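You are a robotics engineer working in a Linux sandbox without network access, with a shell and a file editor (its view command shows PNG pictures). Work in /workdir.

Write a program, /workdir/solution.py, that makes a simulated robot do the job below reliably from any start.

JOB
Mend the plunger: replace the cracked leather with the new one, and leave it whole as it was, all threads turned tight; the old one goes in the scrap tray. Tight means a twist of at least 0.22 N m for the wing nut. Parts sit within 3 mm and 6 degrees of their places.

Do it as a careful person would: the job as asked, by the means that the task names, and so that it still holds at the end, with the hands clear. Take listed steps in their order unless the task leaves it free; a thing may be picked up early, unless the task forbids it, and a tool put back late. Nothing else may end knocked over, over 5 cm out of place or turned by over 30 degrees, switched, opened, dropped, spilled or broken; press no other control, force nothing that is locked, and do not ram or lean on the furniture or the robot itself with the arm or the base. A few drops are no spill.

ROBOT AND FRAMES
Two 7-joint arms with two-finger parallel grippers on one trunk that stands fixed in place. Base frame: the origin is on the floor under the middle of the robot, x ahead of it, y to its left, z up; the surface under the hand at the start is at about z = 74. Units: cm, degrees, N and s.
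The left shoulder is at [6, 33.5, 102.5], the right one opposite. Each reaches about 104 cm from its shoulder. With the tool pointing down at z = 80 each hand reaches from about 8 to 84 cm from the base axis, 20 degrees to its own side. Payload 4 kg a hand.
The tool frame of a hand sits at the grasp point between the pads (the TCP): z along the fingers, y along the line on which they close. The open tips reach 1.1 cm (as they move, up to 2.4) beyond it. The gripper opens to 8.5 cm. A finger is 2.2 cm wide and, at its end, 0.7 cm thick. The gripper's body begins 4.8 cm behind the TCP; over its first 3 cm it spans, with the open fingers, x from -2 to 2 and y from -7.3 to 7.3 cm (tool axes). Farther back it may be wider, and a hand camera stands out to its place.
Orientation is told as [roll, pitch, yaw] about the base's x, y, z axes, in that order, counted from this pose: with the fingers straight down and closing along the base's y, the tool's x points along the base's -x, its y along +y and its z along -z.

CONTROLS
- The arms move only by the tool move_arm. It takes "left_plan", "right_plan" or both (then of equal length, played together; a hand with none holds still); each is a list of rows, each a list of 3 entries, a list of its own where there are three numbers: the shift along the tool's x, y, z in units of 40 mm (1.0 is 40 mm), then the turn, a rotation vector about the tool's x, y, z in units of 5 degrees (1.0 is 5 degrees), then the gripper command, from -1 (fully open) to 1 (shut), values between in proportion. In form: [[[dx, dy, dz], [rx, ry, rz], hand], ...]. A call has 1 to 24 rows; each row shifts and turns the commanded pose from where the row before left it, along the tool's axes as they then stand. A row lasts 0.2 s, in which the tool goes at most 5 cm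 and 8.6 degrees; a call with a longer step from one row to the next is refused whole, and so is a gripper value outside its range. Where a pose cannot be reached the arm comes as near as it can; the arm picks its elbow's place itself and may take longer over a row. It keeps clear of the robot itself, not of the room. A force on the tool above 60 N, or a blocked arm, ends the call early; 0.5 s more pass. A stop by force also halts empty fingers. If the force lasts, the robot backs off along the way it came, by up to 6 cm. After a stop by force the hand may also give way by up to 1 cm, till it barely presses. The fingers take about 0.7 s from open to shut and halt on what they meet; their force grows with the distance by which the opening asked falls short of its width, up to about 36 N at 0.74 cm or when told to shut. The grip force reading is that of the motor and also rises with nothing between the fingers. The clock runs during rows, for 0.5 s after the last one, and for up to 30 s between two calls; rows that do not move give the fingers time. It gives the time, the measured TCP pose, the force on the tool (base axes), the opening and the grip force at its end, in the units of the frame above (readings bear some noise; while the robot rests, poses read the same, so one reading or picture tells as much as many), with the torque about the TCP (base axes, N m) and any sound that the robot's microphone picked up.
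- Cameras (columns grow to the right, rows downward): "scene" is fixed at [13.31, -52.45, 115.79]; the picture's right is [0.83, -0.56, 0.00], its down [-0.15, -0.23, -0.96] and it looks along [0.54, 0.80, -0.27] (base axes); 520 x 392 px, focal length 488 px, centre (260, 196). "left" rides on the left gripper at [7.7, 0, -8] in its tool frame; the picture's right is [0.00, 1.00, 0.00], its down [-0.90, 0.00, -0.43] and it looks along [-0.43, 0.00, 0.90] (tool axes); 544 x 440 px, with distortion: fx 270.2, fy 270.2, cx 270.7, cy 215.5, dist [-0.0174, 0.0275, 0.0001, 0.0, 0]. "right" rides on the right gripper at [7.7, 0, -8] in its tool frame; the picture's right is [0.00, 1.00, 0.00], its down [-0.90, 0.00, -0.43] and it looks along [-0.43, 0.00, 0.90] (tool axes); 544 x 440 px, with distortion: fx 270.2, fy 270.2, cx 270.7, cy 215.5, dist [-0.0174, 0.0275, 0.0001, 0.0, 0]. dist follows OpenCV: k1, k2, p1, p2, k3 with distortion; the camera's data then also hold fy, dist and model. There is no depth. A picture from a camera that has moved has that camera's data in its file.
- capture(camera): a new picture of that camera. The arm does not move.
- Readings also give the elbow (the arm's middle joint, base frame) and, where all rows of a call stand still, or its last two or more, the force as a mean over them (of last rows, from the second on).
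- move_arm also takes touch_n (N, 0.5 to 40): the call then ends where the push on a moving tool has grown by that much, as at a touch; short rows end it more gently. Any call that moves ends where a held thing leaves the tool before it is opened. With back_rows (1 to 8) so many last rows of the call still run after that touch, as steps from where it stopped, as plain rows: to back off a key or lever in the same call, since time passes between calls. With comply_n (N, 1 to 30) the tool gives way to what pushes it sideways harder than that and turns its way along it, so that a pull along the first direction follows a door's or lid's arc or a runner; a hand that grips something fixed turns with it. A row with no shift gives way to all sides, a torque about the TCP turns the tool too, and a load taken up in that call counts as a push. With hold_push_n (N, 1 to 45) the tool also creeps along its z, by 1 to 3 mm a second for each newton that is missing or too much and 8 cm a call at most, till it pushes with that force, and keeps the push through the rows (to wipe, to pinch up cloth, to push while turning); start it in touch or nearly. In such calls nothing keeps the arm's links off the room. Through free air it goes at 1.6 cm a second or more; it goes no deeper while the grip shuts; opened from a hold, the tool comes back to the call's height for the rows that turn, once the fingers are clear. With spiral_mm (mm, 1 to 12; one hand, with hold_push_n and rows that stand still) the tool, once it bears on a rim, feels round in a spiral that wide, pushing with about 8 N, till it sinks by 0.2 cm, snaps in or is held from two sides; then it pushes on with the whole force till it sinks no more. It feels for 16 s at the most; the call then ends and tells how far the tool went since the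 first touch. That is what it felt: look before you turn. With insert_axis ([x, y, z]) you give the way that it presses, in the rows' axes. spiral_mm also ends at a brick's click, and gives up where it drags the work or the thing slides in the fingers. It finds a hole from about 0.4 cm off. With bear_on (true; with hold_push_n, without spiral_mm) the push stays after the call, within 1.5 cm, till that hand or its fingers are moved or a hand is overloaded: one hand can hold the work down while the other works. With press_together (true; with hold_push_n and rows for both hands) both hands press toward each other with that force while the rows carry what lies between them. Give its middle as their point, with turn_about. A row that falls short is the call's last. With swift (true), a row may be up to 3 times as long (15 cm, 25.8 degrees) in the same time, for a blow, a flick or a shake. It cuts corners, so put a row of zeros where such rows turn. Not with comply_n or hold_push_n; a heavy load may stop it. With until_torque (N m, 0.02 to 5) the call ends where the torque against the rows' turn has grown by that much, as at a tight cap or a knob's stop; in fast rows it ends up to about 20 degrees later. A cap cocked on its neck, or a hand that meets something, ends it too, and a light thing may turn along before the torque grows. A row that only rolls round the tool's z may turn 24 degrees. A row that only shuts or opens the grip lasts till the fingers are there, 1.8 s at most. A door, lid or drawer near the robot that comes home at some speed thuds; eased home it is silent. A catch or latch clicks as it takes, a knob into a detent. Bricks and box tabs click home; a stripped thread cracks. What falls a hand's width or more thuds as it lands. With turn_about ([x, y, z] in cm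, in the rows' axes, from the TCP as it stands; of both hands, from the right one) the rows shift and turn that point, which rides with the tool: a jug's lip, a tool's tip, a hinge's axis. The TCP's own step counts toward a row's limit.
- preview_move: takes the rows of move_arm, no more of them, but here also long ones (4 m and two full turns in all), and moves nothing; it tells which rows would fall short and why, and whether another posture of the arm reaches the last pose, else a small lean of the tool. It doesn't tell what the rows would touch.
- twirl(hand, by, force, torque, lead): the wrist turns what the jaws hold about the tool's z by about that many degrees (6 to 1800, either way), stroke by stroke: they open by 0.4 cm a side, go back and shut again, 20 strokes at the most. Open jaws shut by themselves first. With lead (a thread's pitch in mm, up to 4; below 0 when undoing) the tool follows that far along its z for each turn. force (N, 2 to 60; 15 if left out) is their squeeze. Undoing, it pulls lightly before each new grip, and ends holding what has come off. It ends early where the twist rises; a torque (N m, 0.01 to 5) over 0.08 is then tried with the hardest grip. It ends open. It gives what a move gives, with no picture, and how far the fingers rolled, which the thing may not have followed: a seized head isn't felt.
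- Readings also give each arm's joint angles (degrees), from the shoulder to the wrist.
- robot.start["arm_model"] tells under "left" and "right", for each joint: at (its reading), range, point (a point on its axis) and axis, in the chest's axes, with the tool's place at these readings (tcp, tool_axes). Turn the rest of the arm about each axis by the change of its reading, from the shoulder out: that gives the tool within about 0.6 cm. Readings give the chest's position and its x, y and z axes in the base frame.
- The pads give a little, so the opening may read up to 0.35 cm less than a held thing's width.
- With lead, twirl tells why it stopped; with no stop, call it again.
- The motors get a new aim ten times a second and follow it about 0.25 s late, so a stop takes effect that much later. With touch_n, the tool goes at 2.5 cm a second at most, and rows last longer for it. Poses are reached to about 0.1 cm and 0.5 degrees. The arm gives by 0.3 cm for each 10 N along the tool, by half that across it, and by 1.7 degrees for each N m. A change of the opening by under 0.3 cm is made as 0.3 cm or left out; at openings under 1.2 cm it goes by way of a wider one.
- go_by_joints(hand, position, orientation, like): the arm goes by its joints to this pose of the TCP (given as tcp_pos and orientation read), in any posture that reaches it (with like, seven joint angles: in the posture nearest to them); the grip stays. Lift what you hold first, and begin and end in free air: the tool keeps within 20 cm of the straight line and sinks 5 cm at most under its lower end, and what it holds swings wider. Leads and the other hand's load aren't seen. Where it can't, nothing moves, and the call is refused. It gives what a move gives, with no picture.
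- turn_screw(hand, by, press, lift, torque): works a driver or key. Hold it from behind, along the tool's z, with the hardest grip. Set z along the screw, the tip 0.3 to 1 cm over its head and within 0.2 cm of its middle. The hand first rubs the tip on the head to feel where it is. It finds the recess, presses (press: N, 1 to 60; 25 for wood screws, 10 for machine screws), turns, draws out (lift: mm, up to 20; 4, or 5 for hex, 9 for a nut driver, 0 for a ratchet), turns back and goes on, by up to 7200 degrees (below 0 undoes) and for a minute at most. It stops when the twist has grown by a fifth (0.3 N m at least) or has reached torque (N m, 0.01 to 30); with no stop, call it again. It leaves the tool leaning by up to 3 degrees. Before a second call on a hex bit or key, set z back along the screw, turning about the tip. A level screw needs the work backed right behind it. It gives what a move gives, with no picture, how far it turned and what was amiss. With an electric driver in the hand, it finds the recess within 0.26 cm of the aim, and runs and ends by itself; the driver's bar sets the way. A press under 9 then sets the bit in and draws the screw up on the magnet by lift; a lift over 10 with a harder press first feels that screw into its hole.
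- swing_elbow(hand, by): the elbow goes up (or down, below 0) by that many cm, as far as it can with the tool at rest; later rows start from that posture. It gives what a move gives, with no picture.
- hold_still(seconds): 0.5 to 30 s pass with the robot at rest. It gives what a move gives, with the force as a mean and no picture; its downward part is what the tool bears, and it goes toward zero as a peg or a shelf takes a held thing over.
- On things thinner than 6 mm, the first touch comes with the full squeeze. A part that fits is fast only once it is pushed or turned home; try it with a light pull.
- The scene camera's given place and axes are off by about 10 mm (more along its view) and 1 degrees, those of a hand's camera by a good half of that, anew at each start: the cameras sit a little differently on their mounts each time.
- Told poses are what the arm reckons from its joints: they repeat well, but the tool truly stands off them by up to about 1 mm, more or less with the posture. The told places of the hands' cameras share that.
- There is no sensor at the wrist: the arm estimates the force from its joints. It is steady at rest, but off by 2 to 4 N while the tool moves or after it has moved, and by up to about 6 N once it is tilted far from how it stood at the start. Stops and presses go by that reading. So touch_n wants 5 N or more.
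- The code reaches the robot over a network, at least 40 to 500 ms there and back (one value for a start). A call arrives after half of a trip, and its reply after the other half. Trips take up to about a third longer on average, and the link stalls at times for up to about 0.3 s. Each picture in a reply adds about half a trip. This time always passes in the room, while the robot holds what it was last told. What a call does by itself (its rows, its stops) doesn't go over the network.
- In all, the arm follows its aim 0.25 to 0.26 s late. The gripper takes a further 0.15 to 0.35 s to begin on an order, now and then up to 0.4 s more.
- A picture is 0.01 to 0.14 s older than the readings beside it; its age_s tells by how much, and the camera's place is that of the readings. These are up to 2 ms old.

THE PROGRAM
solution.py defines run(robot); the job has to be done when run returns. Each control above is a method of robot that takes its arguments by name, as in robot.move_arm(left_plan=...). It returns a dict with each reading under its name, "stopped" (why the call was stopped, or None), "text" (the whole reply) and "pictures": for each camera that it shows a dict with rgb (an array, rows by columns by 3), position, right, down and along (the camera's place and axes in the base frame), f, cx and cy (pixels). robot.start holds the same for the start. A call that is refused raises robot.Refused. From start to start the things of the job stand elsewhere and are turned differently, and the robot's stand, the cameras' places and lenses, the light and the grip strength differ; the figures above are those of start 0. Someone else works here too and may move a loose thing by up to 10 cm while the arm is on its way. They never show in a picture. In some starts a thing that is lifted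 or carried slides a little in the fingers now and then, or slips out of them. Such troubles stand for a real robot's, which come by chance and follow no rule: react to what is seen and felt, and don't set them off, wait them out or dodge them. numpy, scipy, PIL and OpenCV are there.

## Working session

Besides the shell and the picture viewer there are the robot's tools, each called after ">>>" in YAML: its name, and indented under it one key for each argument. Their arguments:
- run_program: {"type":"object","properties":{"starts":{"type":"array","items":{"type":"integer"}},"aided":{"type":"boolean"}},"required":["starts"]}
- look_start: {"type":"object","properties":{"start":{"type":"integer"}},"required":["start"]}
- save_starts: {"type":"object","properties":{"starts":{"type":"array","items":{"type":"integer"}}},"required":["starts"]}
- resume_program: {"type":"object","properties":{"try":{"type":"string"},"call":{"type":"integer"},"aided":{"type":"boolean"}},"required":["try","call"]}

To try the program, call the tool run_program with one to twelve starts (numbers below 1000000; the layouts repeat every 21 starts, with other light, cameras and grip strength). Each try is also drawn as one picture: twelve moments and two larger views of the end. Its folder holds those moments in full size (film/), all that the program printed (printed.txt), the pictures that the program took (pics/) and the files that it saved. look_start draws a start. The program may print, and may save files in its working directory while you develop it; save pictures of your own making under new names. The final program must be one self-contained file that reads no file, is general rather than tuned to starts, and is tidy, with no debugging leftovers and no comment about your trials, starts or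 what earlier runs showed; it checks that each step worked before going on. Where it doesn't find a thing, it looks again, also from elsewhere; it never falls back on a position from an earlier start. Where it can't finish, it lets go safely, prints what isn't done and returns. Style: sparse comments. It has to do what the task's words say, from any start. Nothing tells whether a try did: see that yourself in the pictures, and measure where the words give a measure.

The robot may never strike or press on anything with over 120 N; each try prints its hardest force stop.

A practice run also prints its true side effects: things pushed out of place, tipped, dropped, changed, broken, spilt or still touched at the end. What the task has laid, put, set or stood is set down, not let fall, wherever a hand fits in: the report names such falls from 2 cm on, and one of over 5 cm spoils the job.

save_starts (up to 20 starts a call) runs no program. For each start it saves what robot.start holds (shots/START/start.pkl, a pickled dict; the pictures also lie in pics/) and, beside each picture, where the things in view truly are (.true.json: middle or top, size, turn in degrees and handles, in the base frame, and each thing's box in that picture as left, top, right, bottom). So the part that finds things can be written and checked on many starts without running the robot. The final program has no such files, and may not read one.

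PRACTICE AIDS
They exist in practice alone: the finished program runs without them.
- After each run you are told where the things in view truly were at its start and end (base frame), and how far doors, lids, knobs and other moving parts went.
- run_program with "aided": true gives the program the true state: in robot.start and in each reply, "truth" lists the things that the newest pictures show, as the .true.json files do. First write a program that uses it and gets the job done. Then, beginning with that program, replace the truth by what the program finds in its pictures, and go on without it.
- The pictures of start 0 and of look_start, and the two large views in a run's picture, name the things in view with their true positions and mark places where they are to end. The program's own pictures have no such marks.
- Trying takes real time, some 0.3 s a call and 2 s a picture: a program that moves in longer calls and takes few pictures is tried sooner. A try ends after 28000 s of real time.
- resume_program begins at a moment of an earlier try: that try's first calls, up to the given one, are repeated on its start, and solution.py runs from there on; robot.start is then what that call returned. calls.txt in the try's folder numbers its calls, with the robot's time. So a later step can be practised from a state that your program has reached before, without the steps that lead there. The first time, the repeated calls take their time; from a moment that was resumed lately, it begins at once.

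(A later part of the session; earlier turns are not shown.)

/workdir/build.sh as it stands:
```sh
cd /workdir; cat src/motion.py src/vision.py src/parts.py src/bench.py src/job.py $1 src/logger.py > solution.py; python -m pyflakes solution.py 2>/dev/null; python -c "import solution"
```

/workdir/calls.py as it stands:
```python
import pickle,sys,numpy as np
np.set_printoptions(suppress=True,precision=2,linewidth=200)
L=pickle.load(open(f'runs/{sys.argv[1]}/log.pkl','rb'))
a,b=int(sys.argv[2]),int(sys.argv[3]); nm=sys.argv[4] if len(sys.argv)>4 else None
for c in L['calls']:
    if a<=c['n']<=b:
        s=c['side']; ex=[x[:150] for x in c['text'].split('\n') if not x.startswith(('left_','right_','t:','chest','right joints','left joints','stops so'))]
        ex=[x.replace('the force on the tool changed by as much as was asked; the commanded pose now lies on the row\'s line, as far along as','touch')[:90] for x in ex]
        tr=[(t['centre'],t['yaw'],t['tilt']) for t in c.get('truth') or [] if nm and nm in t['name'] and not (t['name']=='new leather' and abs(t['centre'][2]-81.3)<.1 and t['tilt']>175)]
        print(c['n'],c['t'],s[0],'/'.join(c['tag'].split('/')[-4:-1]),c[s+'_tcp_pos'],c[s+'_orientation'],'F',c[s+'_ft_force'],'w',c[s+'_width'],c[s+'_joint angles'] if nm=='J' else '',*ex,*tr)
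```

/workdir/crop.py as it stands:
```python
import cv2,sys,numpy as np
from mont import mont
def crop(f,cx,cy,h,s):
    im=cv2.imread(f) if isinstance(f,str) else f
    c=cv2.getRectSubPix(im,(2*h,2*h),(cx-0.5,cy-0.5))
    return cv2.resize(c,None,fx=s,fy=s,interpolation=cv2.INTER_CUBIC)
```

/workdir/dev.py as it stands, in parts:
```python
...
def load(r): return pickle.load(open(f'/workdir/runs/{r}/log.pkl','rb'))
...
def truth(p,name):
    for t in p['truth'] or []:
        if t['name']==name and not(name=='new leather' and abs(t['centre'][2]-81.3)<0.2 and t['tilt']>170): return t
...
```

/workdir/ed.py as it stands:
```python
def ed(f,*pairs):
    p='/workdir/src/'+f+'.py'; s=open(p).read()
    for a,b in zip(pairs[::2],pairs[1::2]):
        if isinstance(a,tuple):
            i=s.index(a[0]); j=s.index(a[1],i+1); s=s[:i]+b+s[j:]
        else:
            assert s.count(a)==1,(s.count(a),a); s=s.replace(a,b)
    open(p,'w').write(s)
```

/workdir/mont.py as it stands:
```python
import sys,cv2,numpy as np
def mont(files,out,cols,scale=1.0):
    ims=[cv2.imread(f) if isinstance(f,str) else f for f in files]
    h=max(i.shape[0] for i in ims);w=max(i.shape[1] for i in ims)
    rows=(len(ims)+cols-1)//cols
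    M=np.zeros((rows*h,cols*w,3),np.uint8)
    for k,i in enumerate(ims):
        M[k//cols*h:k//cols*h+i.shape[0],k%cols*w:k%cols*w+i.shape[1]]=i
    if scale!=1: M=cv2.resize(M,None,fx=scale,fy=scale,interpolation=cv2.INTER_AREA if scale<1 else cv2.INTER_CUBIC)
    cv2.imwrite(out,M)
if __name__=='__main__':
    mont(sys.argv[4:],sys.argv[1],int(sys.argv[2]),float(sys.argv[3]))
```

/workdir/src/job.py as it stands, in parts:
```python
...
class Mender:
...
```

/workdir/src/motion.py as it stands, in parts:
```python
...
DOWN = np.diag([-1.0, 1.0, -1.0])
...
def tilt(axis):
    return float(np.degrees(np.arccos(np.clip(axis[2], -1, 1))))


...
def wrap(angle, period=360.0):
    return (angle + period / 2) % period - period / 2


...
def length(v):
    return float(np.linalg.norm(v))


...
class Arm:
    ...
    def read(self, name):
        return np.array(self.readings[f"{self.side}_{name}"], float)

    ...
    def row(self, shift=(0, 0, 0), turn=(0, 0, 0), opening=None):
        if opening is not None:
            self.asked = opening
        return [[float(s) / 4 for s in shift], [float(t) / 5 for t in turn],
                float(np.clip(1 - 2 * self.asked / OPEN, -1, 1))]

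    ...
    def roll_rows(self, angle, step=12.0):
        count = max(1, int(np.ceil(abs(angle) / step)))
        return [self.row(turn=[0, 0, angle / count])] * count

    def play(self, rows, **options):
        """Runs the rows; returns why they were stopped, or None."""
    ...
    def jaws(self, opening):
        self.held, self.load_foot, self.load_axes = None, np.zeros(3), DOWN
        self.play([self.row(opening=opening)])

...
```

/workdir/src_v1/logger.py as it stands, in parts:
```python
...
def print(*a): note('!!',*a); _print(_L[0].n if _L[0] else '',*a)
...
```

```bash
cd /workdir && grep -v -E " place |grip" runs/028_start9/notes.txt; python calls.py 028_start9 115 120 follower | cut -c1-250; python calls.py 028_start9 0 254 | grep -E "thud|reach" | cut -c1-200
```

```text
10 pick wing nut right [54.23  1.23 74.  ] 0.0 6.08 False -1.66 28.0
13 pick wing nut right [54.36  1.19 74.  ] 0.0 1.19 True 6.08 28.0
26 down wing nut [ 50.03 -20.89] 1.81 -66.03 75.0 75
31 !! toppled wing nut [([50.5, -22.3, 74.7], 23.0, 116)]
37 pick wing nut right [ 50.08 -21.28  75.16] 118.95 113.24 True 113.77 0.0
48 down wing nut [ 50.03 -20.89] 0.59 -66.01 75.0 118.85
55 pick wing nut right [ 50.72 -22.01  74.  ] 0.0 112.14 True -61.44 0.0
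59 !! taken [([50.7, -22.1, 75.2], -157.0, 0)]
64 down wing nut [51.03  5.11] 0.0 -0.04 0.1 -0.1
71 pick follower right [41.18 12.21 74.  ] 0.0 0.0 True 0.0 28.0
81 down follower [ 50.03 -20.89] 0.68 -66.07 75.0 75
86 !! toppled follower [([50.8, -22.0, 75.6], -41.0, 122)]
92 pick follower right [ 50.38 -21.15  76.07] 123.31 118.8 True 118.17 0.0
104 down follower [ 50.03 -20.89] 0.66 -66.03 75.0 123.51
110 pick follower right [ 50.66 -22.04  74.  ] 0.0 0.0 True -10.0 0.0
117 !! taken [([50.6, -22.0, 75.2], -17.0, 0)]
118 !! FAIL the follower slipped out of the fingers
126 pick new leather right [ 62.38 -10.66  74.  ] 0.0 0.0 True 120.0 45.0
138 down new leather [ 57.03 -13.89] -0.08 -60.94 75.0 75
143 !! toppled new leather []
149 pick new leather right [ 57.62 -15.71  75.44] 180.0 0.0 True 120.0 45.0
160 down new leather [ 57.03 -13.89] 0.38 -61.01 75.0 129.47
167 pick new leather right [ 58.35 -15.96  74.  ] 0.0 0.0 True 0.0 0.0
171 !! taken [([58.3, -16.0, 74.8], 101.0, 0)]
176 down new leather [44.03 13.11] 0.05 -0.02 0.1 0.1
183 pick wing nut right [51.12  5.2  74.  ] 0.0 0.31 True 2.78 28.0
195 down wing nut [ 57.03 -13.89] 1.88 -60.98 75.0 75
202 pick wing nut right [ 56.7  -13.75  75.07] 101.87 115.65 True -62.24 0.0
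212 down wing nut [ 57.03 -13.89] 1.85 -61.02 75.0 75
217 !! toppled wing nut [([56.3, -13.3, 74.7], -169.0, 101)]
223 pick wing nut right [ 56.   -12.02  75.15] 116.0 106.57 False 103.08 0.0
225 pick wing nut right [ 55.98 -11.97  75.11] 117.51 106.07 True 106.57 0.0
236 down wing nut [ 57.03 -13.89] 0.84 -61.08 75.0 103.68
243 pick wing nut right [ 57.18 -13.84  74.  ] 0.0 134.35 True -46.21 0.0
247 !! taken [([57.2, -13.9, 75.2], 44.0, 0)]
252 down wing nut [51.03  5.11] -0.01 -0.06 0.2 0.2
115 621.4 r pick/settle/go [50.69, -22.12, 77.69] [0.0, 0.2, -9.7] F [-0.1, 0.6, 0.3] w 3.88  ([50.6, -22.1, 75.1], -17.0, 0)
116 622.5 r pick/settle/go [50.63, -21.99, 77.7] [0.0, 0.2, -9.7] F [-0.1, 0.2, 0.2] w 3.88  ([50.6, -22.1, 75.1], -17.0, 0)
117 624.1 r pick/clamp/jaws [50.64, -22.0, 77.71] [-0.1, 0.2, -10.2] F [0.2, 0.4, 0.4] w 2.37  ([50.6, -22.0, 75.2], -17.0, 0)
118 625.6 r travel/lift/go [50.65, -22.07, 88.29] [0.0, 0.1, -10.2] F [-0.4, -0.3, -0.1] w 0.0  stopped in row 4 (right hand): the held thing left the tool; the commanded pose is now the ([50.7, -22.8, 75.1], -17.0, 0)
119 626.9 r let_go/rise/go [50.62, -22.11, 92.56] [0.0, 0.2, -10.2] F [-0.6, 1.0, -1.0] w 0.0  ([50.7, -22.8, 75.1], -17.0, 0)
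120 629.0 r view_from/travel/go [62.43, -10.82, 92.48] [0.1, 0.3, -0.2] F [-0.9, -0.9, -0.8] w 8.48  ([50.7, -22.8, 75.1], -17.0, 0)
122 636.0 r pick/travel/go [62.56, -11.29, 92.54] [0.2, -19.0, -166.0] F [-0.4, -0.1, -0.8] w 7.08  right hand out of reach, approached as far as the arm can: row 24 (row 24: joint 6 at its 
```

```bash
cd /workdir && cat > slides.py <<'EOF'
from dev import *
import collections
N=collections.Counter(); D=collections.Counter()
for r in sys.argv[1:]:
    r=os.path.basename(r); C=load(r)['calls']; last={}
    for c in C:
        s=c['side']; pos=np.array(c[s+'_tcp_pos']); ax=Rotation.from_euler('xyz',c[s+'_orientation'],degrees=True).as_matrix()@DOWN
        cur=None; tag=c['tag']
        T=[t for t in c.get('truth') or [] if 'centre' in t and t['name'] not in('plunger spacer',) and not(abs(t['centre'][2]-81.3)<.15 and t['tilt']>170)]
        if T and c[s+'_grasp_force']>8 and c[s+'_width']>1 and not any(k in tag for k in('tighten','unscrew','steady','turn_nut')):
            t=min(T,key=lambda t:length(t['centre']-(pos+1.8*ax[:,2]))); cur=(t['name'],(t['centre']-pos)@ax,t['tilt'],pos,tilt(-ax[:,2]))
            if length(cur[1])>4: cur=None
        l=last.get(s)
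        if cur and l and l[0]==cur[0]:
            D[cur[0]]+=length(pos-l[3]); d=cur[1]-l[1]
            if length(d)>0.25 or (abs(cur[2]-l[2])>4 and cur[4]<2 and l[4]<2): print(r,c['n'],cur[0][-8:],'/'.join(tag.split('/')[-4:-1]),d,l[2],cur[2],'at',cur[1]); N[cur[0]]+=1
        elif l and 'left the tool' in (c['stopped'] or ''): print(r,c['n'],l[0][-8:],'OUT'); N[l[0]+' out']+=1
        last[s]=cur
print(N,{k:round(v) for k,v in D.items()})
EOF
python slides.py runs/021_* runs/022_* runs/024_* runs/025* runs/026* runs/027* runs/028*
```

```text
021_start0 132 ide disc OUT
021_start0 225 follower OUT
021_start0 238 follower OUT
022_start10 168 follower OUT
022_start12 128 wing nut set_down/travel/go [-0.   -0.01  0.27] 0 0 at [ 0.1  -0.01  1.83]
022_start12 203  leather slip_on/travel/go [ 0.01  0.21 -3.85] 0 15 at [-0.08  0.2  -2.29]
022_start12 293 ide disc OUT
022_start15 164 follower park/travel/go [-0.3  -0.04 -0.09] 0 0 at [-0.12 -0.02  2.56]
022_start15 165 follower OUT
022_start15 218 follower slip_on/travel/go [0.07 0.26 0.01] 0 0 at [0.09 0.14 2.59]
022_start15 266 wing nut slip_on/travel/go [0.07 0.25 0.02] 0 0 at [0.05 0.13 1.65]
022_start17 143 ide disc OUT
022_start4 167 follower OUT
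022_start7 257 wing nut OUT
022_start9 118 wing nut park/travel/go [ 0.19 -0.07  0.57] 0 0 at [ 0.14 -0.12  2.01]
022_start9 257 wing nut slip_on/travel/go [-0.02  0.18  0.21] 0 0 at [0.05 0.09 1.84]
024_start7 137 wing nut set_down/lower/feel [ 0.09 -0.04 -0.25] 0 0 at [ 0.08 -0.07  1.35]
024_start7 256 follower OUT
025_start7 10 wing nut OUT
025_start7 53  leather travel/go [-0.65  0.04 -0.03] 0 102 at [-0.6   0.01  1.44]
026_start7 83 follower OUT
027_start7 34 wing nut OUT
027_start7 99 follower set_down/travel/go [-0.05  0.    0.65] 0 0 at [0.08 0.   3.26]
027_start7 163 follower OUT
028_start9 118 follower OUT
Counter({'plunger follower out': 9, 'wing nut': 5, 'nylon guide disc out': 3, 'plunger follower': 3, 'wing nut out': 3, 'new leather': 2}) {'wing nut': 1523, 'nylon guide disc': 1511, 'plunger follower': 2065, 'cracked leather': 1646, 'new leather': 1097}
```

```bash
cd /workdir && sh build.sh && cp -r src src_v2
```

```text
(no output)
```

>>> run_program:
  starts: [21,24,26,27,32,34,35,37,25,28,31,36]
  aided: true

```text
start 21: the program ran to its end; ended at 840 s after 398 calls; force stops 0; side effects: none; picture: runs/029_start21/film.png
truly, at the start (base frame, cm): new leather middle [58.0, 5.0, 81.3], turned -90.0 degrees; plunger spacer middle [58.0, 5.0, 82.8], turned -90.0 degrees; new leather middle [57.3, -6.1, 74.8], turned -174.0 degrees; plunger follower middle [58.0, 5.0, 85.0], turned -90.0 degrees; nylon guide disc middle [58.0, 5.0, 86.6], turned -90.0 degrees; wing nut middle [58.0, 5.0, 88.2], turned -90.0 degrees; cracked leather middle [58.0, 5.0, 84.3], turned -90.0 degrees; scrap top [59.0, 32.0, 74.4], turned -90.0 degrees; scrap tray middle [59.0, 32.0, 75.2], turned -90.0 degrees
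truly, at the end (base frame, cm): new leather middle [58.0, 5.0, 81.3], turned -90.0 degrees; plunger spacer middle [58.0, 5.0, 82.8], turned -90.0 degrees; new leather middle [58.0, 5.0, 84.3], turned -144.0 degrees; plunger follower middle [58.0, 4.9, 85.0], turned -91.0 degrees; nylon guide disc middle [58.0, 5.0, 86.6], turned -91.0 degrees; wing nut middle [58.0, 5.0, 88.2], turned -90.0 degrees; cracked leather middle [58.9, 31.8, 75.2], turned -71.0 degrees; scrap top [59.0, 32.0, 74.4], turned -90.0 degrees; scrap tray middle [59.0, 32.0, 75.2], turned -90.0 degrees
397 The plunger is mended and the cracked leather is in the scrap tray.

start 24: the program ran to its end; ended at 756 s after 411 calls; force stops 0; side effects: none; picture: runs/029_start24/film.png
truly, at the start (base frame, cm): new leather middle [58.0, -10.0, 81.3], turned -90.0 degrees; plunger spacer middle [58.0, -10.0, 82.8], turned -90.0 degrees; new leather middle [46.4, -10.3, 74.8], turned 176.0 degrees; plunger follower middle [58.0, -10.0, 85.0], turned -90.0 degrees; nylon guide disc middle [58.0, -10.0, 86.6], turned -90.0 degrees; wing nut middle [58.0, -10.0, 88.2], turned -90.0 degrees; cracked leather middle [58.0, -10.0, 84.3], turned -90.0 degrees; scrap top [59.0, 17.0, 74.4], turned -90.0 degrees; scrap tray middle [59.0, 17.0, 75.2], turned -90.0 degrees
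truly, at the end (base frame, cm): new leather middle [58.0, -10.0, 81.3], turned -90.0 degrees; plunger spacer middle [58.0, -10.0, 82.8], turned -90.0 degrees; new leather middle [58.0, -10.0, 84.3], turned 175.0 degrees; plunger follower middle [58.0, -10.0, 85.0], turned -90.0 degrees; nylon guide disc middle [58.0, -10.0, 86.6], turned -88.0 degrees; wing nut middle [58.0, -10.0, 88.2], turned -104.0 degrees; cracked leather middle [59.1, 17.0, 75.2], turned -86.0 degrees; scrap top [59.0, 17.0, 74.4], turned -90.0 degrees; scrap tray middle [59.0, 17.0, 75.2], turned -90.0 degrees
410 The plunger is mended and the cracked leather is in the scrap tray.

start 26: the program ran to its end; ended at 834 s after 405 calls; force stops 0; side effects: none; picture: runs/029_start26/film.png
truly, at the start (base frame, cm): new leather middle [68.0, -10.0, 81.3], turned -90.0 degrees; plunger spacer middle [68.0, -10.0, 82.8], turned -90.0 degrees; new leather middle [70.6, -24.0, 74.8], turned 35.0 degrees; plunger follower middle [68.0, -10.0, 85.0], turned -90.0 degrees; nylon guide disc middle [68.0, -10.0, 86.6], turned -90.0 degrees; wing nut middle [68.0, -10.0, 88.2], turned -90.0 degrees; cracked leather middle [68.0, -10.0, 84.3], turned -90.0 degrees; scrap top [69.0, 17.0, 74.4], turned -90.0 degrees
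truly, at the end (base frame, cm): new leather middle [68.0, -10.0, 81.3], turned -90.0 degrees; plunger spacer middle [68.0, -10.0, 82.8], turned -90.0 degrees; new leather middle [68.0, -10.0, 84.3], turned 43.0 degrees; plunger follower middle [68.0, -9.9, 85.0], turned -90.0 degrees; nylon guide disc middle [67.9, -10.0, 86.6], turned -87.0 degrees; wing nut middle [68.0, -10.0, 88.2], turned -87.0 degrees; cracked leather middle [69.0, 17.0, 75.2], turned -83.0 degrees; scrap top [69.0, 17.0, 74.4], turned -90.0 degrees
404 The plunger is mended and the cracked leather is in the scrap tray.

start 27: the program ran to its end; ended at 942 s after 438 calls; force stops 0; side effects: none; picture: runs/029_start27/film.png
truly, at the start (base frame, cm): new leather middle [58.0, -5.0, 81.3], turned -90.0 degrees; plunger spacer middle [58.0, -5.0, 82.8], turned -90.0 degrees; new leather middle [56.3, 7.1, 74.8], turned -110.0 degrees; plunger follower middle [58.0, -5.0, 85.0], turned -90.0 degrees; nylon guide disc middle [58.0, -5.0, 86.6], turned -90.0 degrees; wing nut middle [58.0, -5.0, 88.2], turned -90.0 degrees; cracked leather middle [58.0, -5.0, 84.3], turned -90.0 degrees; scrap top [59.0, 22.0, 74.4], turned -90.0 degrees; scrap tray middle [59.0, 22.0, 75.2], turned -90.0 degrees
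truly, at the end (base frame, cm): new leather middle [58.0, -5.0, 81.3], turned -90.0 degrees; plunger spacer middle [58.0, -5.0, 82.8], turned -90.0 degrees; new leather middle [58.0, -5.0, 84.3], turned -111.0 degrees; plunger follower middle [58.0, -5.0, 85.0], turned 77.0 degrees; nylon guide disc middle [58.0, -5.0, 86.6], turned -91.0 degrees; wing nut middle [58.0, -5.0, 88.2], turned -95.0 degrees; cracked leather middle [58.9, 21.9, 75.2], turned -71.0 degrees; scrap top [59.0, 22.0, 74.4], turned -90.0 degrees; scrap tray middle [59.0, 22.0, 75.2], turned -90.0 degrees
169 Setback: the follower does not part from the leather.
195 Setback: the follower slipped out of the fingers.
437 The plunger is mended and the cracked leather is in the scrap tray.

start 32: the program ran to its end; ended at 777 s after 403 calls; force stops 0; side effects: none; picture: runs/029_start32/film.png
truly, at the start (base frame, cm): new leather middle [58.0, -10.0, 81.3], turned -90.0 degrees; plunger spacer middle [58.0, -10.0, 82.8], turned -90.0 degrees; new leather middle [52.9, -23.2, 74.8], turned -51.0 degrees; plunger follower middle [58.0, -10.0, 85.0], turned -90.0 degrees; nylon guide disc middle [58.0, -10.0, 86.6], turned -90.0 degrees; wing nut middle [58.0, -10.0, 88.2], turned -90.0 degrees; cracked leather middle [58.0, -10.0, 84.3], turned -90.0 degrees; scrap top [59.0, 17.0, 74.4], turned -90.0 degrees
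truly, at the end (base frame, cm): new leather middle [58.0, -10.0, 81.3], turned -90.0 degrees; plunger spacer middle [58.0, -10.0, 82.8], turned -90.0 degrees; new leather middle [58.0, -10.0, 84.3], turned -41.0 degrees; plunger follower middle [58.0, -10.0, 85.0], turned -91.0 degrees; nylon guide disc middle [57.9, -10.0, 86.6], turned -90.0 degrees; wing nut middle [58.0, -10.0, 88.2], turned -84.0 degrees; cracked leather middle [58.8, 17.5, 75.2], turned -84.0 degrees; scrap top [59.0, 17.0, 74.4], turned -90.0 degrees; scrap tray middle [59.0, 17.0, 75.2], turned -90.0 degrees
402 The plunger is mended and the cracked leather is in the scrap tray.

start 34: the program ran to its end; ended at 809 s after 400 calls; force stops 0; side effects: none; picture: runs/029_start34/film.png
truly, at the start (base frame, cm): new leather middle [63.0, -5.0, 81.3], turned -90.0 degrees; plunger spacer middle [63.0, -5.0, 82.8], turned -90.0 degrees; new leather middle [56.3, -20.4, 74.8], turned -25.0 degrees; plunger follower middle [63.0, -5.0, 85.0], turned -90.0 degrees; nylon guide disc middle [63.0, -5.0, 86.6], turned -90.0 degrees; wing nut middle [63.0, -5.0, 88.2], turned -90.0 degrees; cracked leather middle [63.0, -5.0, 84.3], turned -90.0 degrees; scrap top [64.0, 22.0, 74.4], turned -90.0 degrees
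truly, at the end (base frame, cm): new leather middle [63.0, -5.0, 81.3], turned -90.0 degrees; plunger spacer middle [63.0, -5.0, 82.8], turned -90.0 degrees; new leather middle [63.0, -5.0, 84.3], turned -15.0 degrees; plunger follower middle [63.0, -5.0, 85.0], turned -90.0 degrees; nylon guide disc middle [63.0, -5.0, 86.6], turned -90.0 degrees; wing nut middle [63.0, -5.0, 88.2], turned -89.0 degrees; cracked leather middle [64.0, 22.1, 75.2], turned -79.0 degrees; scrap top [64.0, 22.0, 74.4], turned -90.0 degrees; scrap tray middle [64.0, 22.0, 75.2], turned -90.0 degrees
399 The plunger is mended and the cracked leather is in the scrap tray.

start 35: the program ran to its end; ended at 805 s after 459 calls; force stops 0; side effects: none; picture: runs/029_start35/film.png
truly, at the start (base frame, cm): new leather middle [68.0, -10.0, 81.3], turned -90.0 degrees; plunger spacer middle [68.0, -10.0, 82.8], turned -90.0 degrees; new leather middle [64.5, -28.0, 74.8], turned -24.0 degrees; plunger follower middle [68.0, -10.0, 85.0], turned -90.0 degrees; nylon guide disc middle [68.0, -10.0, 86.6], turned -90.0 degrees; wing nut middle [68.0, -10.0, 88.2], turned -90.0 degrees; cracked leather middle [68.0, -10.0, 84.3], turned -90.0 degrees; scrap top [69.0, 17.0, 74.4], turned -90.0 degrees; scrap tray middle [69.0, 17.0, 75.2], turned -90.0 degrees
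truly, at the end (base frame, cm): new leather middle [68.0, -10.0, 81.3], turned -90.0 degrees; plunger spacer middle [68.0, -10.1, 82.8], turned -90.0 degrees; new leather middle [68.0, -10.0, 84.3], turned -7.0 degrees; nylon guide disc middle [68.1, -10.0, 86.6], turned -87.0 degrees; cracked leather middle [68.9, 16.8, 75.2], turned -80.0 degrees; scrap top [69.0, 17.0, 74.4], turned -90.0 degrees
394 Setback: the cracked leather has slid in the fingers.
413 Setback: the cracked leather has slid in the fingers.
432 Setback: the cracked leather has slid in the fingers.
458 The plunger is mended and the cracked leather is in the scrap tray.

start 37: the program ran to its end; ended at 831 s after 414 calls; force stops 0; side effects: none; picture: runs/029_start37/film.png
truly, at the start (base frame, cm): new leather middle [63.0, -10.0, 81.3], turned -90.0 degrees; plunger spacer middle [63.0, -10.0, 82.8], turned -90.0 degrees; new leather middle [57.2, -21.4, 74.8], turned -35.0 degrees; plunger follower middle [63.0, -10.0, 85.0], turned -90.0 degrees; nylon guide disc middle [63.0, -10.0, 86.6], turned -90.0 degrees; wing nut middle [63.0, -10.0, 88.2], turned -90.0 degrees; cracked leather middle [63.0, -10.0, 84.3], turned -90.0 degrees; scrap top [64.0, 17.0, 74.4], turned -90.0 degrees
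truly, at the end (base frame, cm): new leather middle [63.0, -10.0, 81.3], turned -90.0 degrees; plunger spacer middle [63.1, -10.0, 82.8], turned -90.0 degrees; new leather middle [63.0, -10.0, 84.3], turned -25.0 degrees; plunger follower middle [63.1, -10.0, 85.0], turned -93.0 degrees; nylon guide disc middle [62.9, -10.0, 86.6], turned -91.0 degrees; wing nut middle [63.0, -10.0, 88.2], turned -95.0 degrees; cracked leather middle [64.0, 16.9, 75.2], turned -84.0 degrees; scrap top [64.0, 17.0, 74.4], turned -90.0 degrees
413 The plunger is mended and the cracked leather is in the scrap tray.

start 25: the program ran to its end; ended at 723 s after 409 calls; force stops 0; side effects: none; picture: runs/029_start25/film.png
truly, at the start (base frame, cm): new leather middle [58.0, 5.0, 81.3], turned -90.0 degrees; plunger spacer middle [58.0, 5.0, 82.8], turned -90.0 degrees; new leather middle [60.7, -16.7, 74.8], turned -82.0 degrees; plunger follower middle [58.0, 5.0, 85.0], turned -90.0 degrees; nylon guide disc middle [58.0, 5.0, 86.6], turned -90.0 degrees; wing nut middle [58.0, 5.0, 88.2], turned -90.0 degrees; cracked leather middle [58.0, 5.0, 84.3], turned -90.0 degrees; scrap top [59.0, 32.0, 74.4], turned -90.0 degrees; scrap tray middle [59.0, 32.0, 75.2], turned -90.0 degrees
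truly, at the end (base frame, cm): cracked leather middle [59.0, 31.9, 75.2], turned -62.0 degrees; scrap top [59.0, 32.0, 74.4], turned -90.0 degrees; scrap tray middle [59.0, 32.0, 75.2], turned -90.0 degrees
408 The plunger is mended and the cracked leather is in the scrap tray.

start 28: the program ran to its end; ended at 734 s after 411 calls; force stops 0; side effects: none; picture: runs/029_start28/film.png
truly, at the start (base frame, cm): new leather middle [58.0, -10.0, 81.3], turned -90.0 degrees; plunger spacer middle [58.0, -10.0, 82.8], turned -90.0 degrees; new leather middle [71.5, -9.9, 74.8], turned -33.0 degrees; plunger follower middle [58.0, -10.0, 85.0], turned -90.0 degrees; nylon guide disc middle [58.0, -10.0, 86.6], turned -90.0 degrees; wing nut middle [58.0, -10.0, 88.2], turned -90.0 degrees; cracked leather middle [58.0, -10.0, 84.3], turned -90.0 degrees; scrap top [59.0, 17.0, 74.4], turned -90.0 degrees; scrap tray middle [59.0, 17.0, 75.2], turned -90.0 degrees
truly, at the end (base frame, cm): new leather middle [58.0, -10.0, 81.3], turned -91.0 degrees; new leather middle [58.0, -10.0, 84.3], turned 21.0 degrees; nylon guide disc middle [58.0, -10.0, 86.6], turned -97.0 degrees; cracked leather middle [58.8, 17.1, 75.2], turned -87.0 degrees; scrap top [59.0, 17.0, 74.4], turned -90.0 degrees; scrap tray middle [59.0, 17.0, 75.2], turned -90.0 degrees
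410 The plunger is mended and the cracked leather is in the scrap tray.

start 31: the program ran to its end; ended at 899 s after 416 calls; force stops 0; side effects: none; picture: runs/029_start31/film.png
truly, at the start (base frame, cm): new leather middle [68.0, -5.0, 81.3], turned -90.0 degrees; plunger spacer middle [68.0, -5.0, 82.8], turned -90.0 degrees; new leather middle [65.3, -20.2, 74.8], turned 86.0 degrees; plunger follower middle [68.0, -5.0, 85.0], turned -90.0 degrees; nylon guide disc middle [68.0, -5.0, 86.6], turned -90.0 degrees; wing nut middle [68.0, -5.0, 88.2], turned -90.0 degrees; cracked leather middle [68.0, -5.0, 84.3], turned -90.0 degrees; scrap top [69.0, 22.0, 74.4], turned -90.0 degrees; scrap tray middle [69.0, 22.0, 75.2], turned -90.0 degrees
truly, at the end (base frame, cm): new leather middle [68.0, -5.0, 81.3], turned -90.0 degrees; plunger spacer middle [68.0, -5.0, 82.8], turned -90.0 degrees; new leather middle [68.0, -5.0, 84.3], turned 96.0 degrees; plunger follower middle [68.0, -5.0, 85.0], turned -90.0 degrees; nylon guide disc middle [68.1, -4.9, 86.6], turned -110.0 degrees; wing nut middle [68.0, -5.0, 88.2], turned -114.0 degrees; cracked leather middle [69.0, 21.9, 75.2], turned -78.0 degrees; scrap top [69.0, 22.0, 74.4], turned -90.0 degrees
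415 The plunger is mended and the cracked leather is in the scrap tray.

start 36: the program ran to its end; ended at 767 s after 412 calls; force stops 0; side effects: none; picture: runs/029_start36/film.png
truly, at the start (base frame, cm): new leather middle [58.0, -5.0, 81.3], turned -90.0 degrees; plunger spacer middle [58.0, -5.0, 82.8], turned -90.0 degrees; new leather middle [70.8, -9.4, 74.8], turned 4.0 degrees; plunger follower middle [58.0, -5.0, 85.0], turned -90.0 degrees; nylon guide disc middle [58.0, -5.0, 86.6], turned -90.0 degrees; wing nut middle [58.0, -5.0, 88.2], turned -90.0 degrees; cracked leather middle [58.0, -5.0, 84.3], turned -90.0 degrees; scrap top [59.0, 22.0, 74.4], turned -90.0 degrees; scrap tray middle [59.0, 22.0, 75.2], turned -90.0 degrees
truly, at the end (base frame, cm): new leather middle [57.9, -5.0, 81.3], turned -91.0 degrees; plunger spacer middle [57.9, -5.0, 82.8], turned -91.0 degrees; new leather middle [58.0, -5.0, 84.3], turned 67.0 degrees; plunger follower middle [58.0, -5.0, 85.0], turned -87.0 degrees; nylon guide disc middle [58.0, -5.1, 86.6], turned -91.0 degrees; wing nut middle [58.0, -5.0, 88.2], turned -111.0 degrees; cracked leather middle [59.1, 22.0, 75.2], turned -80.0 degrees; scrap top [59.0, 22.0, 74.4], turned -90.0 degrees; scrap tray middle [59.0, 22.0, 75.2], turned -90.0 degrees
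411 The plunger is mended and the cracked leather is in the scrap tray.
```

```bash
cd /workdir && cat > chk.py <<'EOF'
from dev import *
for r in sys.argv[1:]:
    r=os.path.basename(r); L=load(r); C=L['calls']; last={}
    for c in C:
        for n in ('wing nut','nylon guide disc','plunger follower','cracked leather','new leather'):
            t=truth(c,n) if 'truth' in c else None
            if t: last[n]=t
    T=[c for c in C if 'tighten' in c['tag'] and 'turn_nut' in c['tag']]
    F=max((length(c[c['side']+'_ft_force']),c['n'],c['tag'].split('/')[-3]) for c in C)
    snd={x for c in C for x in c['text'].split('\n') if 'heard' in x}
    print(r,[(t['centre'][2],t['tilt']) for t in last.values()],'yaw',last and last['wing nut']['yaw'],'tq',[c[c['side']+'_moment'][2] for c in T[-5:]],'F%.0f'%F[0],F[1:],snd or '')
EOF
python chk.py runs/029_*; grep -A14 "STEP take off the follower" runs/029_start27/notes.txt; python calls.py 029_start27 156 169 follower | cut -c1-220; grep -A30 "STEP put" runs/029_start35/notes.txt
```

```text
029_start21 [(88.2, 0), (86.6, 0), (85.0, 0), (75.2, 0), (84.3, 0)] yaw -90.0 tq [0.1, 0.09, 0.24, 0.05, -0.1] F7 (175, 'leave_leather') 
029_start24 [(88.2, 0), (86.6, 0), (85.0, 0), (75.2, 0), (84.3, 0)] yaw -104.0 tq [0.22, 0.1, 0.24, 0.16, 0.25] F7 (276, 'start_nut') 
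029_start25 [(88.2, 0), (86.6, 0), (85.0, 0), (75.2, 0), (84.3, 0)] yaw -94.0 tq [-0.03, 0.07, 0.0, -0.39, 0.08] F6 (94, 'unscrew') 
029_start26 [(88.2, 0), (86.6, 0), (85.0, 0), (75.2, 0), (84.3, 0)] yaw -87.0 tq [0.01, 0.03, -0.13, 0.12, 0.05] F6 (79, 'unscrew') 
029_start27 [(88.2, 0), (86.6, 0), (85.0, 0), (75.2, 0), (84.3, 0)] yaw -95.0 tq [0.05, 0.08, -0.24, -0.08, -0.04] F9 (105, 'unscrew') 
029_start28 [(88.2, 0), (86.6, 0), (85.0, 0), (75.2, 0), (84.3, 0)] yaw -104.0 tq [-0.01, 0.08, 0.01, -0.39, -0.07] F9 (124, 'unscrew') 
029_start31 [(88.2, 0), (86.6, 0), (85.0, 0), (75.2, 0), (84.3, 0)] yaw -114.0 tq [0.23, 0.27, 0.4, -0.32, -0.17] F7 (56, 'unscrew') 
029_start32 [(88.2, 0), (86.6, 0), (85.0, 0), (75.2, 0), (84.3, 0)] yaw -84.0 tq [-0.02, 0.24, 0.46, 0.0, 0.18] F9 (63, 'unscrew') 
029_start34 [(88.2, 0), (86.6, 0), (85.0, 0), (75.2, 0), (84.3, 0)] yaw -89.0 tq [-0.01, 0.09, 0.13, 0.06, 0.03] F7 (84, 'unscrew') 
029_start35 [(88.2, 0), (86.6, 0), (85.0, 0), (75.2, 0), (84.3, 0)] yaw -88.0 tq [0.02, 0.07, 0.25, 0.04, 0.0] F8 (101, 'unscrew') 
029_start36 [(88.2, 0), (86.6, 0), (85.0, 0), (75.2, 0), (84.3, 0)] yaw -111.0 tq [-0.38, 0.02, 0.33, -0.64, -0.61] F9 (69, 'unscrew') 
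029_start37 [(88.2, 0), (86.6, 0), (85.0, 0), (75.2, 0), (84.3, 0)] yaw -95.0 tq [0.22, 0.21, 0.27, -0.24, -0.07] F7 (284, 'start_nut') 
151 STEP take off the follower 317.7
153 on rod follower (array([-0.  ,  0.03,  0.09]), 0)
169 !! Setback: the follower does not part from the leather.
174 on rod follower (array([-0. ,  0. ,  0.1]), 0)
195 !! Setback: the follower slipped out of the fingers.
200 on rod follower None
202 STEP take off the cracked leather 441.7
204 on rod cracked leather (array([-0.  ,  0.03, -0.11]), 0)
216 grip cracked leather 0.64 0.64 [-0.01 -0.   -0.11] [-0.06  0.   -0.04] 0.18
216 place [44.01 13.04] 11.0
218 down cracked leather [44.01 13.04] -0.0 0.02 0.1 -0.1
220 STEP fit the new leather 475.7
224 pick new leather right [56.31  7.17 74.  ] 0.0 0.0 True 0.0 0.0
232 grip new leather 0.76 0.77 [-0.11  0.02 -0.01] [-0.08 -0.   -0.06] 0.2
234 seat new leather 0.09
156 330.4 r grip_on_rod/travel/go [58.0, -5.02, 90.2] [-0.1, 0.1, 110.0] F [0.9, -0.4, -0.6] w 3.89  ([58.0, -5.0, 85.0], -90.0, 0)
157 331.7 r grip_on_rod/settle/go [57.99, -5.0, 90.21] [-0.1, 0.1, 110.0] F [0.9, -0.4, -0.6] w 3.89  ([58.0, -5.0, 85.0], -90.0, 0)
158 333.9 r grip_on_rod/lower/feel [58.0, -4.94, 87.59] [-0.1, 0.0, 110.0] F [-0.3, 0.6, 0.5] w 3.89  ([58.0, -5.0, 85.0], -90.0, 0)
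159 335.2 r grip_on_rod/settle/go [58.02, -4.93, 87.63] [-0.1, 0.1, 110.0] F [-0.3, 0.5, 0.5] w 3.89  ([58.0, -5.0, 85.0], -90.0, 0)
160 336.9 r grip_on_rod/clamp/jaws [58.02, -4.93, 87.62] [-0.1, 0.1, 110.0] F [-0.3, 0.6, 0.4] w 2.4  ([58.0, -5.0, 85.0], -90.0, 0)
161 342.1 l remove/steady_leather/go [52.23, 10.72, 95.19] [1.2, 80.0, 111.2] F [2.5, -1.1, -3.8] w 8.52  ([58.0, -5.0, 85.0], -90.0, 0)
162 344.3 l remove/steady_leather/go [55.65, 1.51, 85.42] [0.5, 80.0, 110.4] F [0.5, -0.6, -3.0] w 8.52  ([58.0, -5.0, 85.0], -90.0, 0)
163 347.6 l remove/steady_leather/feel [57.65, -3.98, 84.41] [0.5, 80.0, 110.4] F [0.6, -0.5, -3.9] w 8.52  ([58.0, -5.0, 85.0], -90.0, 0)
164 350.0 l steady_leather/clamp/jaws [57.69, -4.0, 84.43] [0.5, 80.0, 110.4] F [0.6, -0.3, -3.4] w 5.64  ([58.0, -4.9, 85.0], -90.0, 0)
165 353.6 r remove/lower/feel [58.03, -4.97, 90.23] [-0.2, 0.1, 110.0] F [0.0, -1.0, -0.5] w 0.72  stopped in row 10 (right hand): the held thing left the tool; the commanded pose is now th ([58.0, -5.0, 85.0], -89.0, 0)
166 355.1 l remove/leave_leather/jaws [57.68, -3.99, 84.44] [0.6, 80.0, 110.5] F [0.4, 0.1, -3.3] w 8.52  ([58.0, -5.0, 85.0], -89.0, 0)
167 356.9 l remove/leave_leather/go [55.35, 2.49, 85.67] [0.6, 79.9, 110.5] F [0.7, -0.7, -4.1] w 8.52  ([58.0, -5.0, 85.0], -89.0, 0)
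168 358.8 l remove/leave_leather/go [52.35, 10.88, 95.22] [0.6, 79.9, 110.5] F [1.6, -0.9, -2.9] w 8.52  ([58.0, -5.0, 85.0], -89.0, 0)
169 364.0 l leave_leather/rest/go [36.05, 40.59, 104.47] [-0.1, 0.2, 35.0] F [-1.1, -3.2, 0.0] w 8.52  ([58.0, -5.0, 85.0], -89.0, 0)
378 STEP put the cracked leather in the scrap tray 676.8
386 pick cracked leather left [47.17 -7.08 74.  ] 0.0 0.0 True 0.0 0.0
394 grip cracked leather 0.31 0.32 [ 0.   -0.14 -0.05] [-0.02 -0.   -0.02] -0.25
394 !! Setback: the cracked leather has slid in the fingers.
396 grip cracked leather 0.54 0.33 [-0.03 -0.18 -0.03] [-0.03  0.   -0.03] 0.22
396 place [53.99 -3.04] 11.0
398 down cracked leather [53.99 -3.04] 0.04 -0.06 0.0 0.0
406 pick cracked leather left [54.07 -3.25 74.  ] 0.0 0.0 True 0.0 0.0
413 grip cracked leather 0.4 0.31 [-0.02 -0.17 -0.05] [-0.04 -0.   -0.03] -0.52
413 !! Setback: the cracked leather has slid in the fingers.
415 grip cracked leather 0.45 0.36 [-0.01 -0.14 -0.04] [-0.02 -0.   -0.02] -0.07
415 place [53.99 -3.04] 11.0
417 down cracked leather [53.99 -3.04] 0.02 -0.02 0.0 0.0
425 pick cracked leather left [53.96 -3.24 74.  ] 0.0 0.0 True 0.0 0.0
432 grip cracked leather 0.39 0.33 [-0.02 -0.17 -0.04] [-0.03 -0.   -0.03] -0.48
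432 !! Setback: the cracked leather has slid in the fingers.
434 grip cracked leather 0.46 0.37 [ 0.03 -0.13 -0.07] [-0.02 -0.   -0.01] 0.37
434 place [53.99 -3.04] 11.0
436 down cracked leather [53.99 -3.04] 0.01 0.02 0.1 -0.1
444 pick cracked leather left [54.06 -3.3  74.  ] 0.0 0.0 True 0.0 0.0
451 grip cracked leather 0.47 0.35 [-0.03 -0.19 -0.04] [-0.04 -0.   -0.03] -0.0
454 down cracked leather [68.85 16.97] 0.02 7.2 0.0 0.0
458 !! The plunger is mended and the cracked leather is in the scrap tray.
```

```bash
cd /workdir && cat tq.py; python tq.py 029_start32 029_start26 029_start34 029_start31 2>&1 | cut -c1-200 | tail -50; cat runs/029_*/notes.txt runs/024_*/notes.txt | grep " grip " | awk '{n=$3; s=($3=="follower")?$4:$5; t=($3=="follower")?$5:$6; if(t>s+0.08)s=t; print n,s}' | sort -k1,1 -k2,2n | awk '{a[$1]=a[$1]" "$2} END{for(k in a)print k,substr(a[k],1,70)}'
```

```text
import pickle,sys,numpy as np
for r in sys.argv[1:]:
    L=pickle.load(open(f'runs/{r}/log.pkl','rb')); print('==',r)
    cs=[c for c in L['calls'] if 'tighten' in c['tag']]
    i0=next((i for i,c in enumerate(cs) if c['opts'].get('until_torque',9)<0.4),0)
    for c in cs[i0+2:]:
        if 'turn_nut' in c['tag'] or 'clamp' in c['tag']:
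            tr=[(t['yaw']) for t in c.get('truth') or [] if 'wing' in t['name']]
            print(c['n'],c['tag'].split('/')[-2],c['right_tcp_pos'][2],'yaw',c['right_orientation'][2],'M',c['right_moment'][2],'w',c['right_width'],'g',c['right_grasp_force'],tr,(c['stopped'] or '')[:30], 'rel',round((tr[0]+90-c['right_orientation'][2]+90)%180-90) if tr else '')
358 turn_nut 90.02 yaw -172.2 M 0.09 w 4.0 g 32.4 [-82.0]  rel 0
361 jaws 89.98 yaw -172.3 M 0.08 w 4.0 g 33.1 [-82.0]  rel 0
362 turn_nut 89.98 yaw 170.2 M 0.13 w 3.97 g 31.4 [-88.0]  rel 12
366 jaws 89.99 yaw -177.6 M 0.25 w 4.0 g 32.5 [-88.0]  rel 0
367 turn_nut 90.0 yaw 177.9 M 0.06 w 4.0 g 31.9 [-88.0] stopped in row 4 (right hand): rel 4
371 jaws 89.99 yaw -177.5 M 0.12 w 4.0 g 32.5 [-88.0]  rel 0
372 turn_nut 89.99 yaw 165.1 M 0.03 w 3.91 g 30.3 [-89.0]  rel 16
== 029_start31
285 jaws 90.59 yaw -100.3 M -0.04 w 3.96 g 45.1 [170.0]  rel 0
286 turn_nut 90.53 yaw 114.5 M 0.15 w 3.96 g 44.5 [24.0]  rel 0
290 jaws 90.56 yaw -66.0 M 0.04 w 4.0 g 44.8 [24.0]  rel 0
291 turn_nut 90.5 yaw 114.5 M 0.03 w 4.0 g 44.9 [-155.0]  rel 0
295 jaws 90.6 yaw -65.3 M -0.04 w 4.0 g 44.3 [-155.0]  rel 0
296 turn_nut 90.52 yaw 114.4 M 0.18 w 4.0 g 45.5 [25.0]  rel 1
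302 jaws 90.44 yaw -65.1 M -0.05 w 4.0 g 44.4 [25.0]  rel 0
303 turn_nut 90.38 yaw 114.2 M 0.06 w 3.96 g 44.7 [-156.0]  rel 0
307 jaws 90.45 yaw -64.4 M 0.18 w 4.0 g 44.5 [-156.0]  rel -2
308 turn_nut 90.38 yaw 114.4 M 0.2 w 4.0 g 45.1 [23.0]  rel -1
312 jaws 90.47 yaw -67.2 M -0.03 w 4.0 g 44.5 [23.0]  rel 0
313 turn_nut 90.4 yaw 114.5 M 0.05 w 4.0 g 44.4 [-155.0]  rel 0
318 jaws 90.27 yaw -64.5 M 0.19 w 4.0 g 44.1 [-156.0]  rel -2
319 turn_nut 90.21 yaw 114.6 M 0.14 w 4.0 g 43.9 [24.0]  rel -1
323 jaws 90.23 yaw -67.1 M 0.11 w 4.0 g 45.2 [24.0]  rel 1
324 turn_nut 90.15 yaw 114.4 M 0.11 w 4.0 g 44.9 [-155.0]  rel 1
328 jaws 90.26 yaw -64.1 M 0.1 w 4.0 g 45.1 [-155.0]  rel -1
329 turn_nut 90.18 yaw 114.6 M 0.11 w 4.0 g 44.6 [24.0]  rel -1
334 jaws 89.99 yaw -66.8 M -0.11 w 3.96 g 44.9 [23.0]  rel 0
335 turn_nut 89.92 yaw 114.5 M -0.1 w 3.96 g 44.7 [-155.0]  rel 0
339 jaws 89.99 yaw -64.5 M -0.03 w 4.0 g 44.7 [-155.0]  rel 0
340 turn_nut 89.93 yaw 114.5 M 0.02 w 4.0 g 44.7 [24.0]  rel 0
344 jaws 90.0 yaw -66.6 M 0.06 w 4.0 g 44.6 [23.0]  rel 0
345 turn_nut 89.99 yaw -84.6 M 0.09 w 4.0 g 44.5 [5.0]  rel 0
348 jaws 90.01 yaw -84.6 M 0.06 w 4.0 g 44.6 [5.0]  rel 0
349 turn_nut 90.0 yaw -102.3 M 0.06 w 4.0 g 44.8 [-12.0]  rel 0
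352 jaws 90.02 yaw -102.6 M 0.03 w 4.0 g 44.5 [-12.0]  rel 1
353 turn_nut 90.01 yaw -120.2 M 0.14 w 4.0 g 44.7 [-30.0]  rel 0
356 jaws 89.94 yaw -120.7 M 0.08 w 4.0 g 44.8 [-31.0]  rel 0
357 turn_nut 89.93 yaw -138.4 M 0.23 w 4.0 g 45.0 [-48.0]  rel 0
360 jaws 89.95 yaw -138.5 M 0.17 w 4.0 g 44.8 [-48.0]  rel 0
361 turn_nut 89.95 yaw -156.2 M 0.25 w 4.0 g 44.4 [-61.0]  rel 5
365 jaws 89.99 yaw -152.8 M 0.03 w 4.0 g 44.8 [-62.0]  rel 1
366 turn_nut 89.98 yaw -170.4 M 0.23 w 4.0 g 44.4 [-79.0]  rel 1
369 jaws 90.0 yaw -170.6 M -0.03 w 4.0 g 45.0 [-79.0]  rel 2
370 turn_nut 89.99 yaw 172.0 M 0.27 w 4.0 g 45.3 [-96.0]  rel 2
374 jaws 90.01 yaw 173.1 M 0.2 w 4.0 g 44.5 [-96.0]  rel 1
375 turn_nut 90.0 yaw 155.7 M 0.4 w 4.0 g 44.4 [-114.0]  rel 0
379 jaws 89.94 yaw 156.9 M 0.07 w 4.0 g 44.5 [-114.0]  rel -1
380 turn_nut 89.94 yaw 155.8 M -0.32 w 4.0 g 44.4 [-114.0] stopped in row 3 (right hand): rel 0
383 jaws 89.97 yaw 156.5 M 0.04 w 4.0 g 44.4 [-114.0]  rel 0
384 turn_nut 89.97 yaw 155.5 M -0.17 w 4.0 g 44.4 [-114.0] stopped in row 2 (right hand): rel 0
guide  0.72 0.77 0.79 0.8 0.8 0.82 0.84 0.84 0.86 0.86 0.86 0.86 0.87 0.87 0
new  0.67 0.68 0.69 0.7 0.7 0.74 0.74 0.75 0.75 0.75 0.76 0.76 0.76 0.76 0
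wing  0.41 0.44 0.46 0.47 0.48 0.49 0.51 0.51 0.52 0.53 0.55 0.62 0.64 0.74
follower  0.7 0.73 0.73 0.75 0.76 0.76 0.76 0.77 0.77 0.77 0.78 0.78 0.78 0.78 
cracked  0.31 0.39 0.4 0.45 0.46 0.47 0.5 0.54 0.56 0.57 0.57 0.58 0.58 0.59 0
```

```bash
cd /workdir && head -c 1500 runs/023_start8/printed.txt; grep -E "STEP put|rod \[" runs/029_start32/notes.txt; grep " turn " runs/029_start32/notes.txt | tail -8; python tq.py 029_start32 | tail -8
cat > src/exp.py <<'EOF'

def run(robot):
    M=Mender(robot); a=M.main; R=a.readings; a.asked=a.width
    def T(): return [t['yaw'] for t in R['truth'] if t['name']=='wing nut']
    def S(): return f"{a.read('orientation')[2]:.1f}/{a.read('moment')[2]:.2f}/{T()[0]:.0f}"
    print('open',S()); out=[]
    for d in (1,1,1,-1,-1,-1,-1,-1,-1,1,1,1): a.play(a.roll_rows(d)+[a.row()]*3); out.append(S())
    print(*out); a.jaws(0); print('shut',S()); out=[]
    for d in [0.7]*6+[-0.7]*14+[-3]*14+[3]*14+[1]*12:
        a.play(a.roll_rows(d)+[a.row()]*2); out.append(S())
    print(*out)
EOF
sh build.sh src/exp.py
```

```text
0 start [ 68.   -10.    90.12] [0.3, -0.2, -69.5] [0.14, -0.1, 0.13] 4.0 [([68.0, -10.0, 88.3], 31.0)] ["right joints allow a turn about the tool's z of: [280.0, -90.0]"] 623.0
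1 twirl 0.25 [ 67.98 -10.    89.84] [0.0, -0.3, -119.6] [-0.05, 0.02, 0.26] 1.76 [([68.0, -10.0, 88.2], -92.0)] ['fingers rolled: 91.0', 'strokes: 2', 'stopped: the grip shut on nothing'] 643.2
2 twirl 0.25 [67.99 -9.98 89.9 ] [-0.2, -0.1, -124.4] [0.04, -0.25, 0.15] 2.69 [([68.0, -10.0, 88.2], -97.0)] ['fingers rolled: 2.0', 'strokes: 2', 'stopped: the twist at the wrist rose to the torque asked for'] 654.5
3 twirl 0.3 [ 68.   -10.    89.99] [-0.2, 0.0, -129.8] [0.02, -0.07, 0.15] 2.56 [([68.0, -10.0, 88.2], -102.0)] ['fingers rolled: 2.0', 'strokes: 2', 'stopped: the twist at the wrist rose to the torque asked for'] 666.2
4 twirl 0.35 [68.01 -9.97 90.11] [-0.1, 0.0, -135.1] [0.0, -0.06, 0.15] 2.53 [([68.0, -10.0, 88.2], -109.0)] ['fingers rolled: 2.0', 'strokes: 2', 'stopped: the twist at the wrist rose to the torque asked for'] 677.9
5 twirl 0.4 [68.02 -9.96 90.18] [0.0, 0.0, -139.5] [-0.03, -0.07, 0.08] 2.5 [([68.0, -10.0, 88.2], -113.0)] ['fingers rolled: 2.0', 'strokes: 2', 'stopped: the twist at the wrist rose to the torque asked for'] 690.2
6 twirl 0.5 [68.   -9.97 90.25] [0.0, 0.0, -144.7] [0.28, -0.1, 0.12] 2.5 [([68.0, -10.0, 88.2], -118.0)] ['fingers rolled: 1.0', 'strokes: 2', 'stopped: the twist at the wrist rose to the torque asked for'] 702.0
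23 rod [ 57.97 -10.02] [ 0.18 -0.41 -0.89  0.11 -0.37 -0.13]
374 STEP put the cracked leather in the scrap tray 723.0
343 turn 18 17.99 184.03 False 96.29 87.13
347 turn 18 18.08 165.95 False 78.2 87.13
351 turn 18 18.59 147.36 False 59.69 87.13
355 turn 18 18.19 129.16 False 42.09 87.05
359 turn 18 18.19 110.97 False 24.09 87.12
363 turn 18 16.12 94.85 False 8.16 87.11
369 turn 18 0.87 93.98 True 7.22 87.08
374 turn 18 3.84 90.14 False 3.37 87.07
356 jaws 90.05 yaw -137.7 M -0.06 w 4.0 g 37.4 [-48.0]  rel 0
357 turn_nut 90.04 yaw -155.5 M 0.24 w 4.0 g 38.2 [-66.0]  rel 0
360 jaws 90.06 yaw -155.7 M 0.15 w 4.0 g 37.8 [-66.0]  rel 0
361 turn_nut 90.05 yaw -173.1 M 0.46 w 4.0 g 37.8 [-81.0]  rel 2
366 jaws 89.85 yaw -172.2 M -0.04 w 4.0 g 37.5 [-81.0]  rel 1
367 turn_nut 89.85 yaw -174.5 M 0.0 w 4.0 g 37.8 [-82.0] stopped in row 3 (right hand): rel 2
371 jaws 89.88 yaw -172.3 M 0.02 w 4.0 g 37.8 [-82.0]  rel 0
372 turn_nut 89.88 yaw 169.9 M 0.18 w 3.92 g 37.9 [-84.0]  rel 16
```

```bash
cd /workdir && python - <<'EOF'
from ed import ed
ed('exp',"    print('open',S()); out=[]\n","    a.play(a.roll_rows(-wrap(T()[0]+90-a.yaw,180))+[a.row()]); print('open',S()); out=[]\n")
EOF
sh build.sh src/exp.py
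```

```text
(no output)
```

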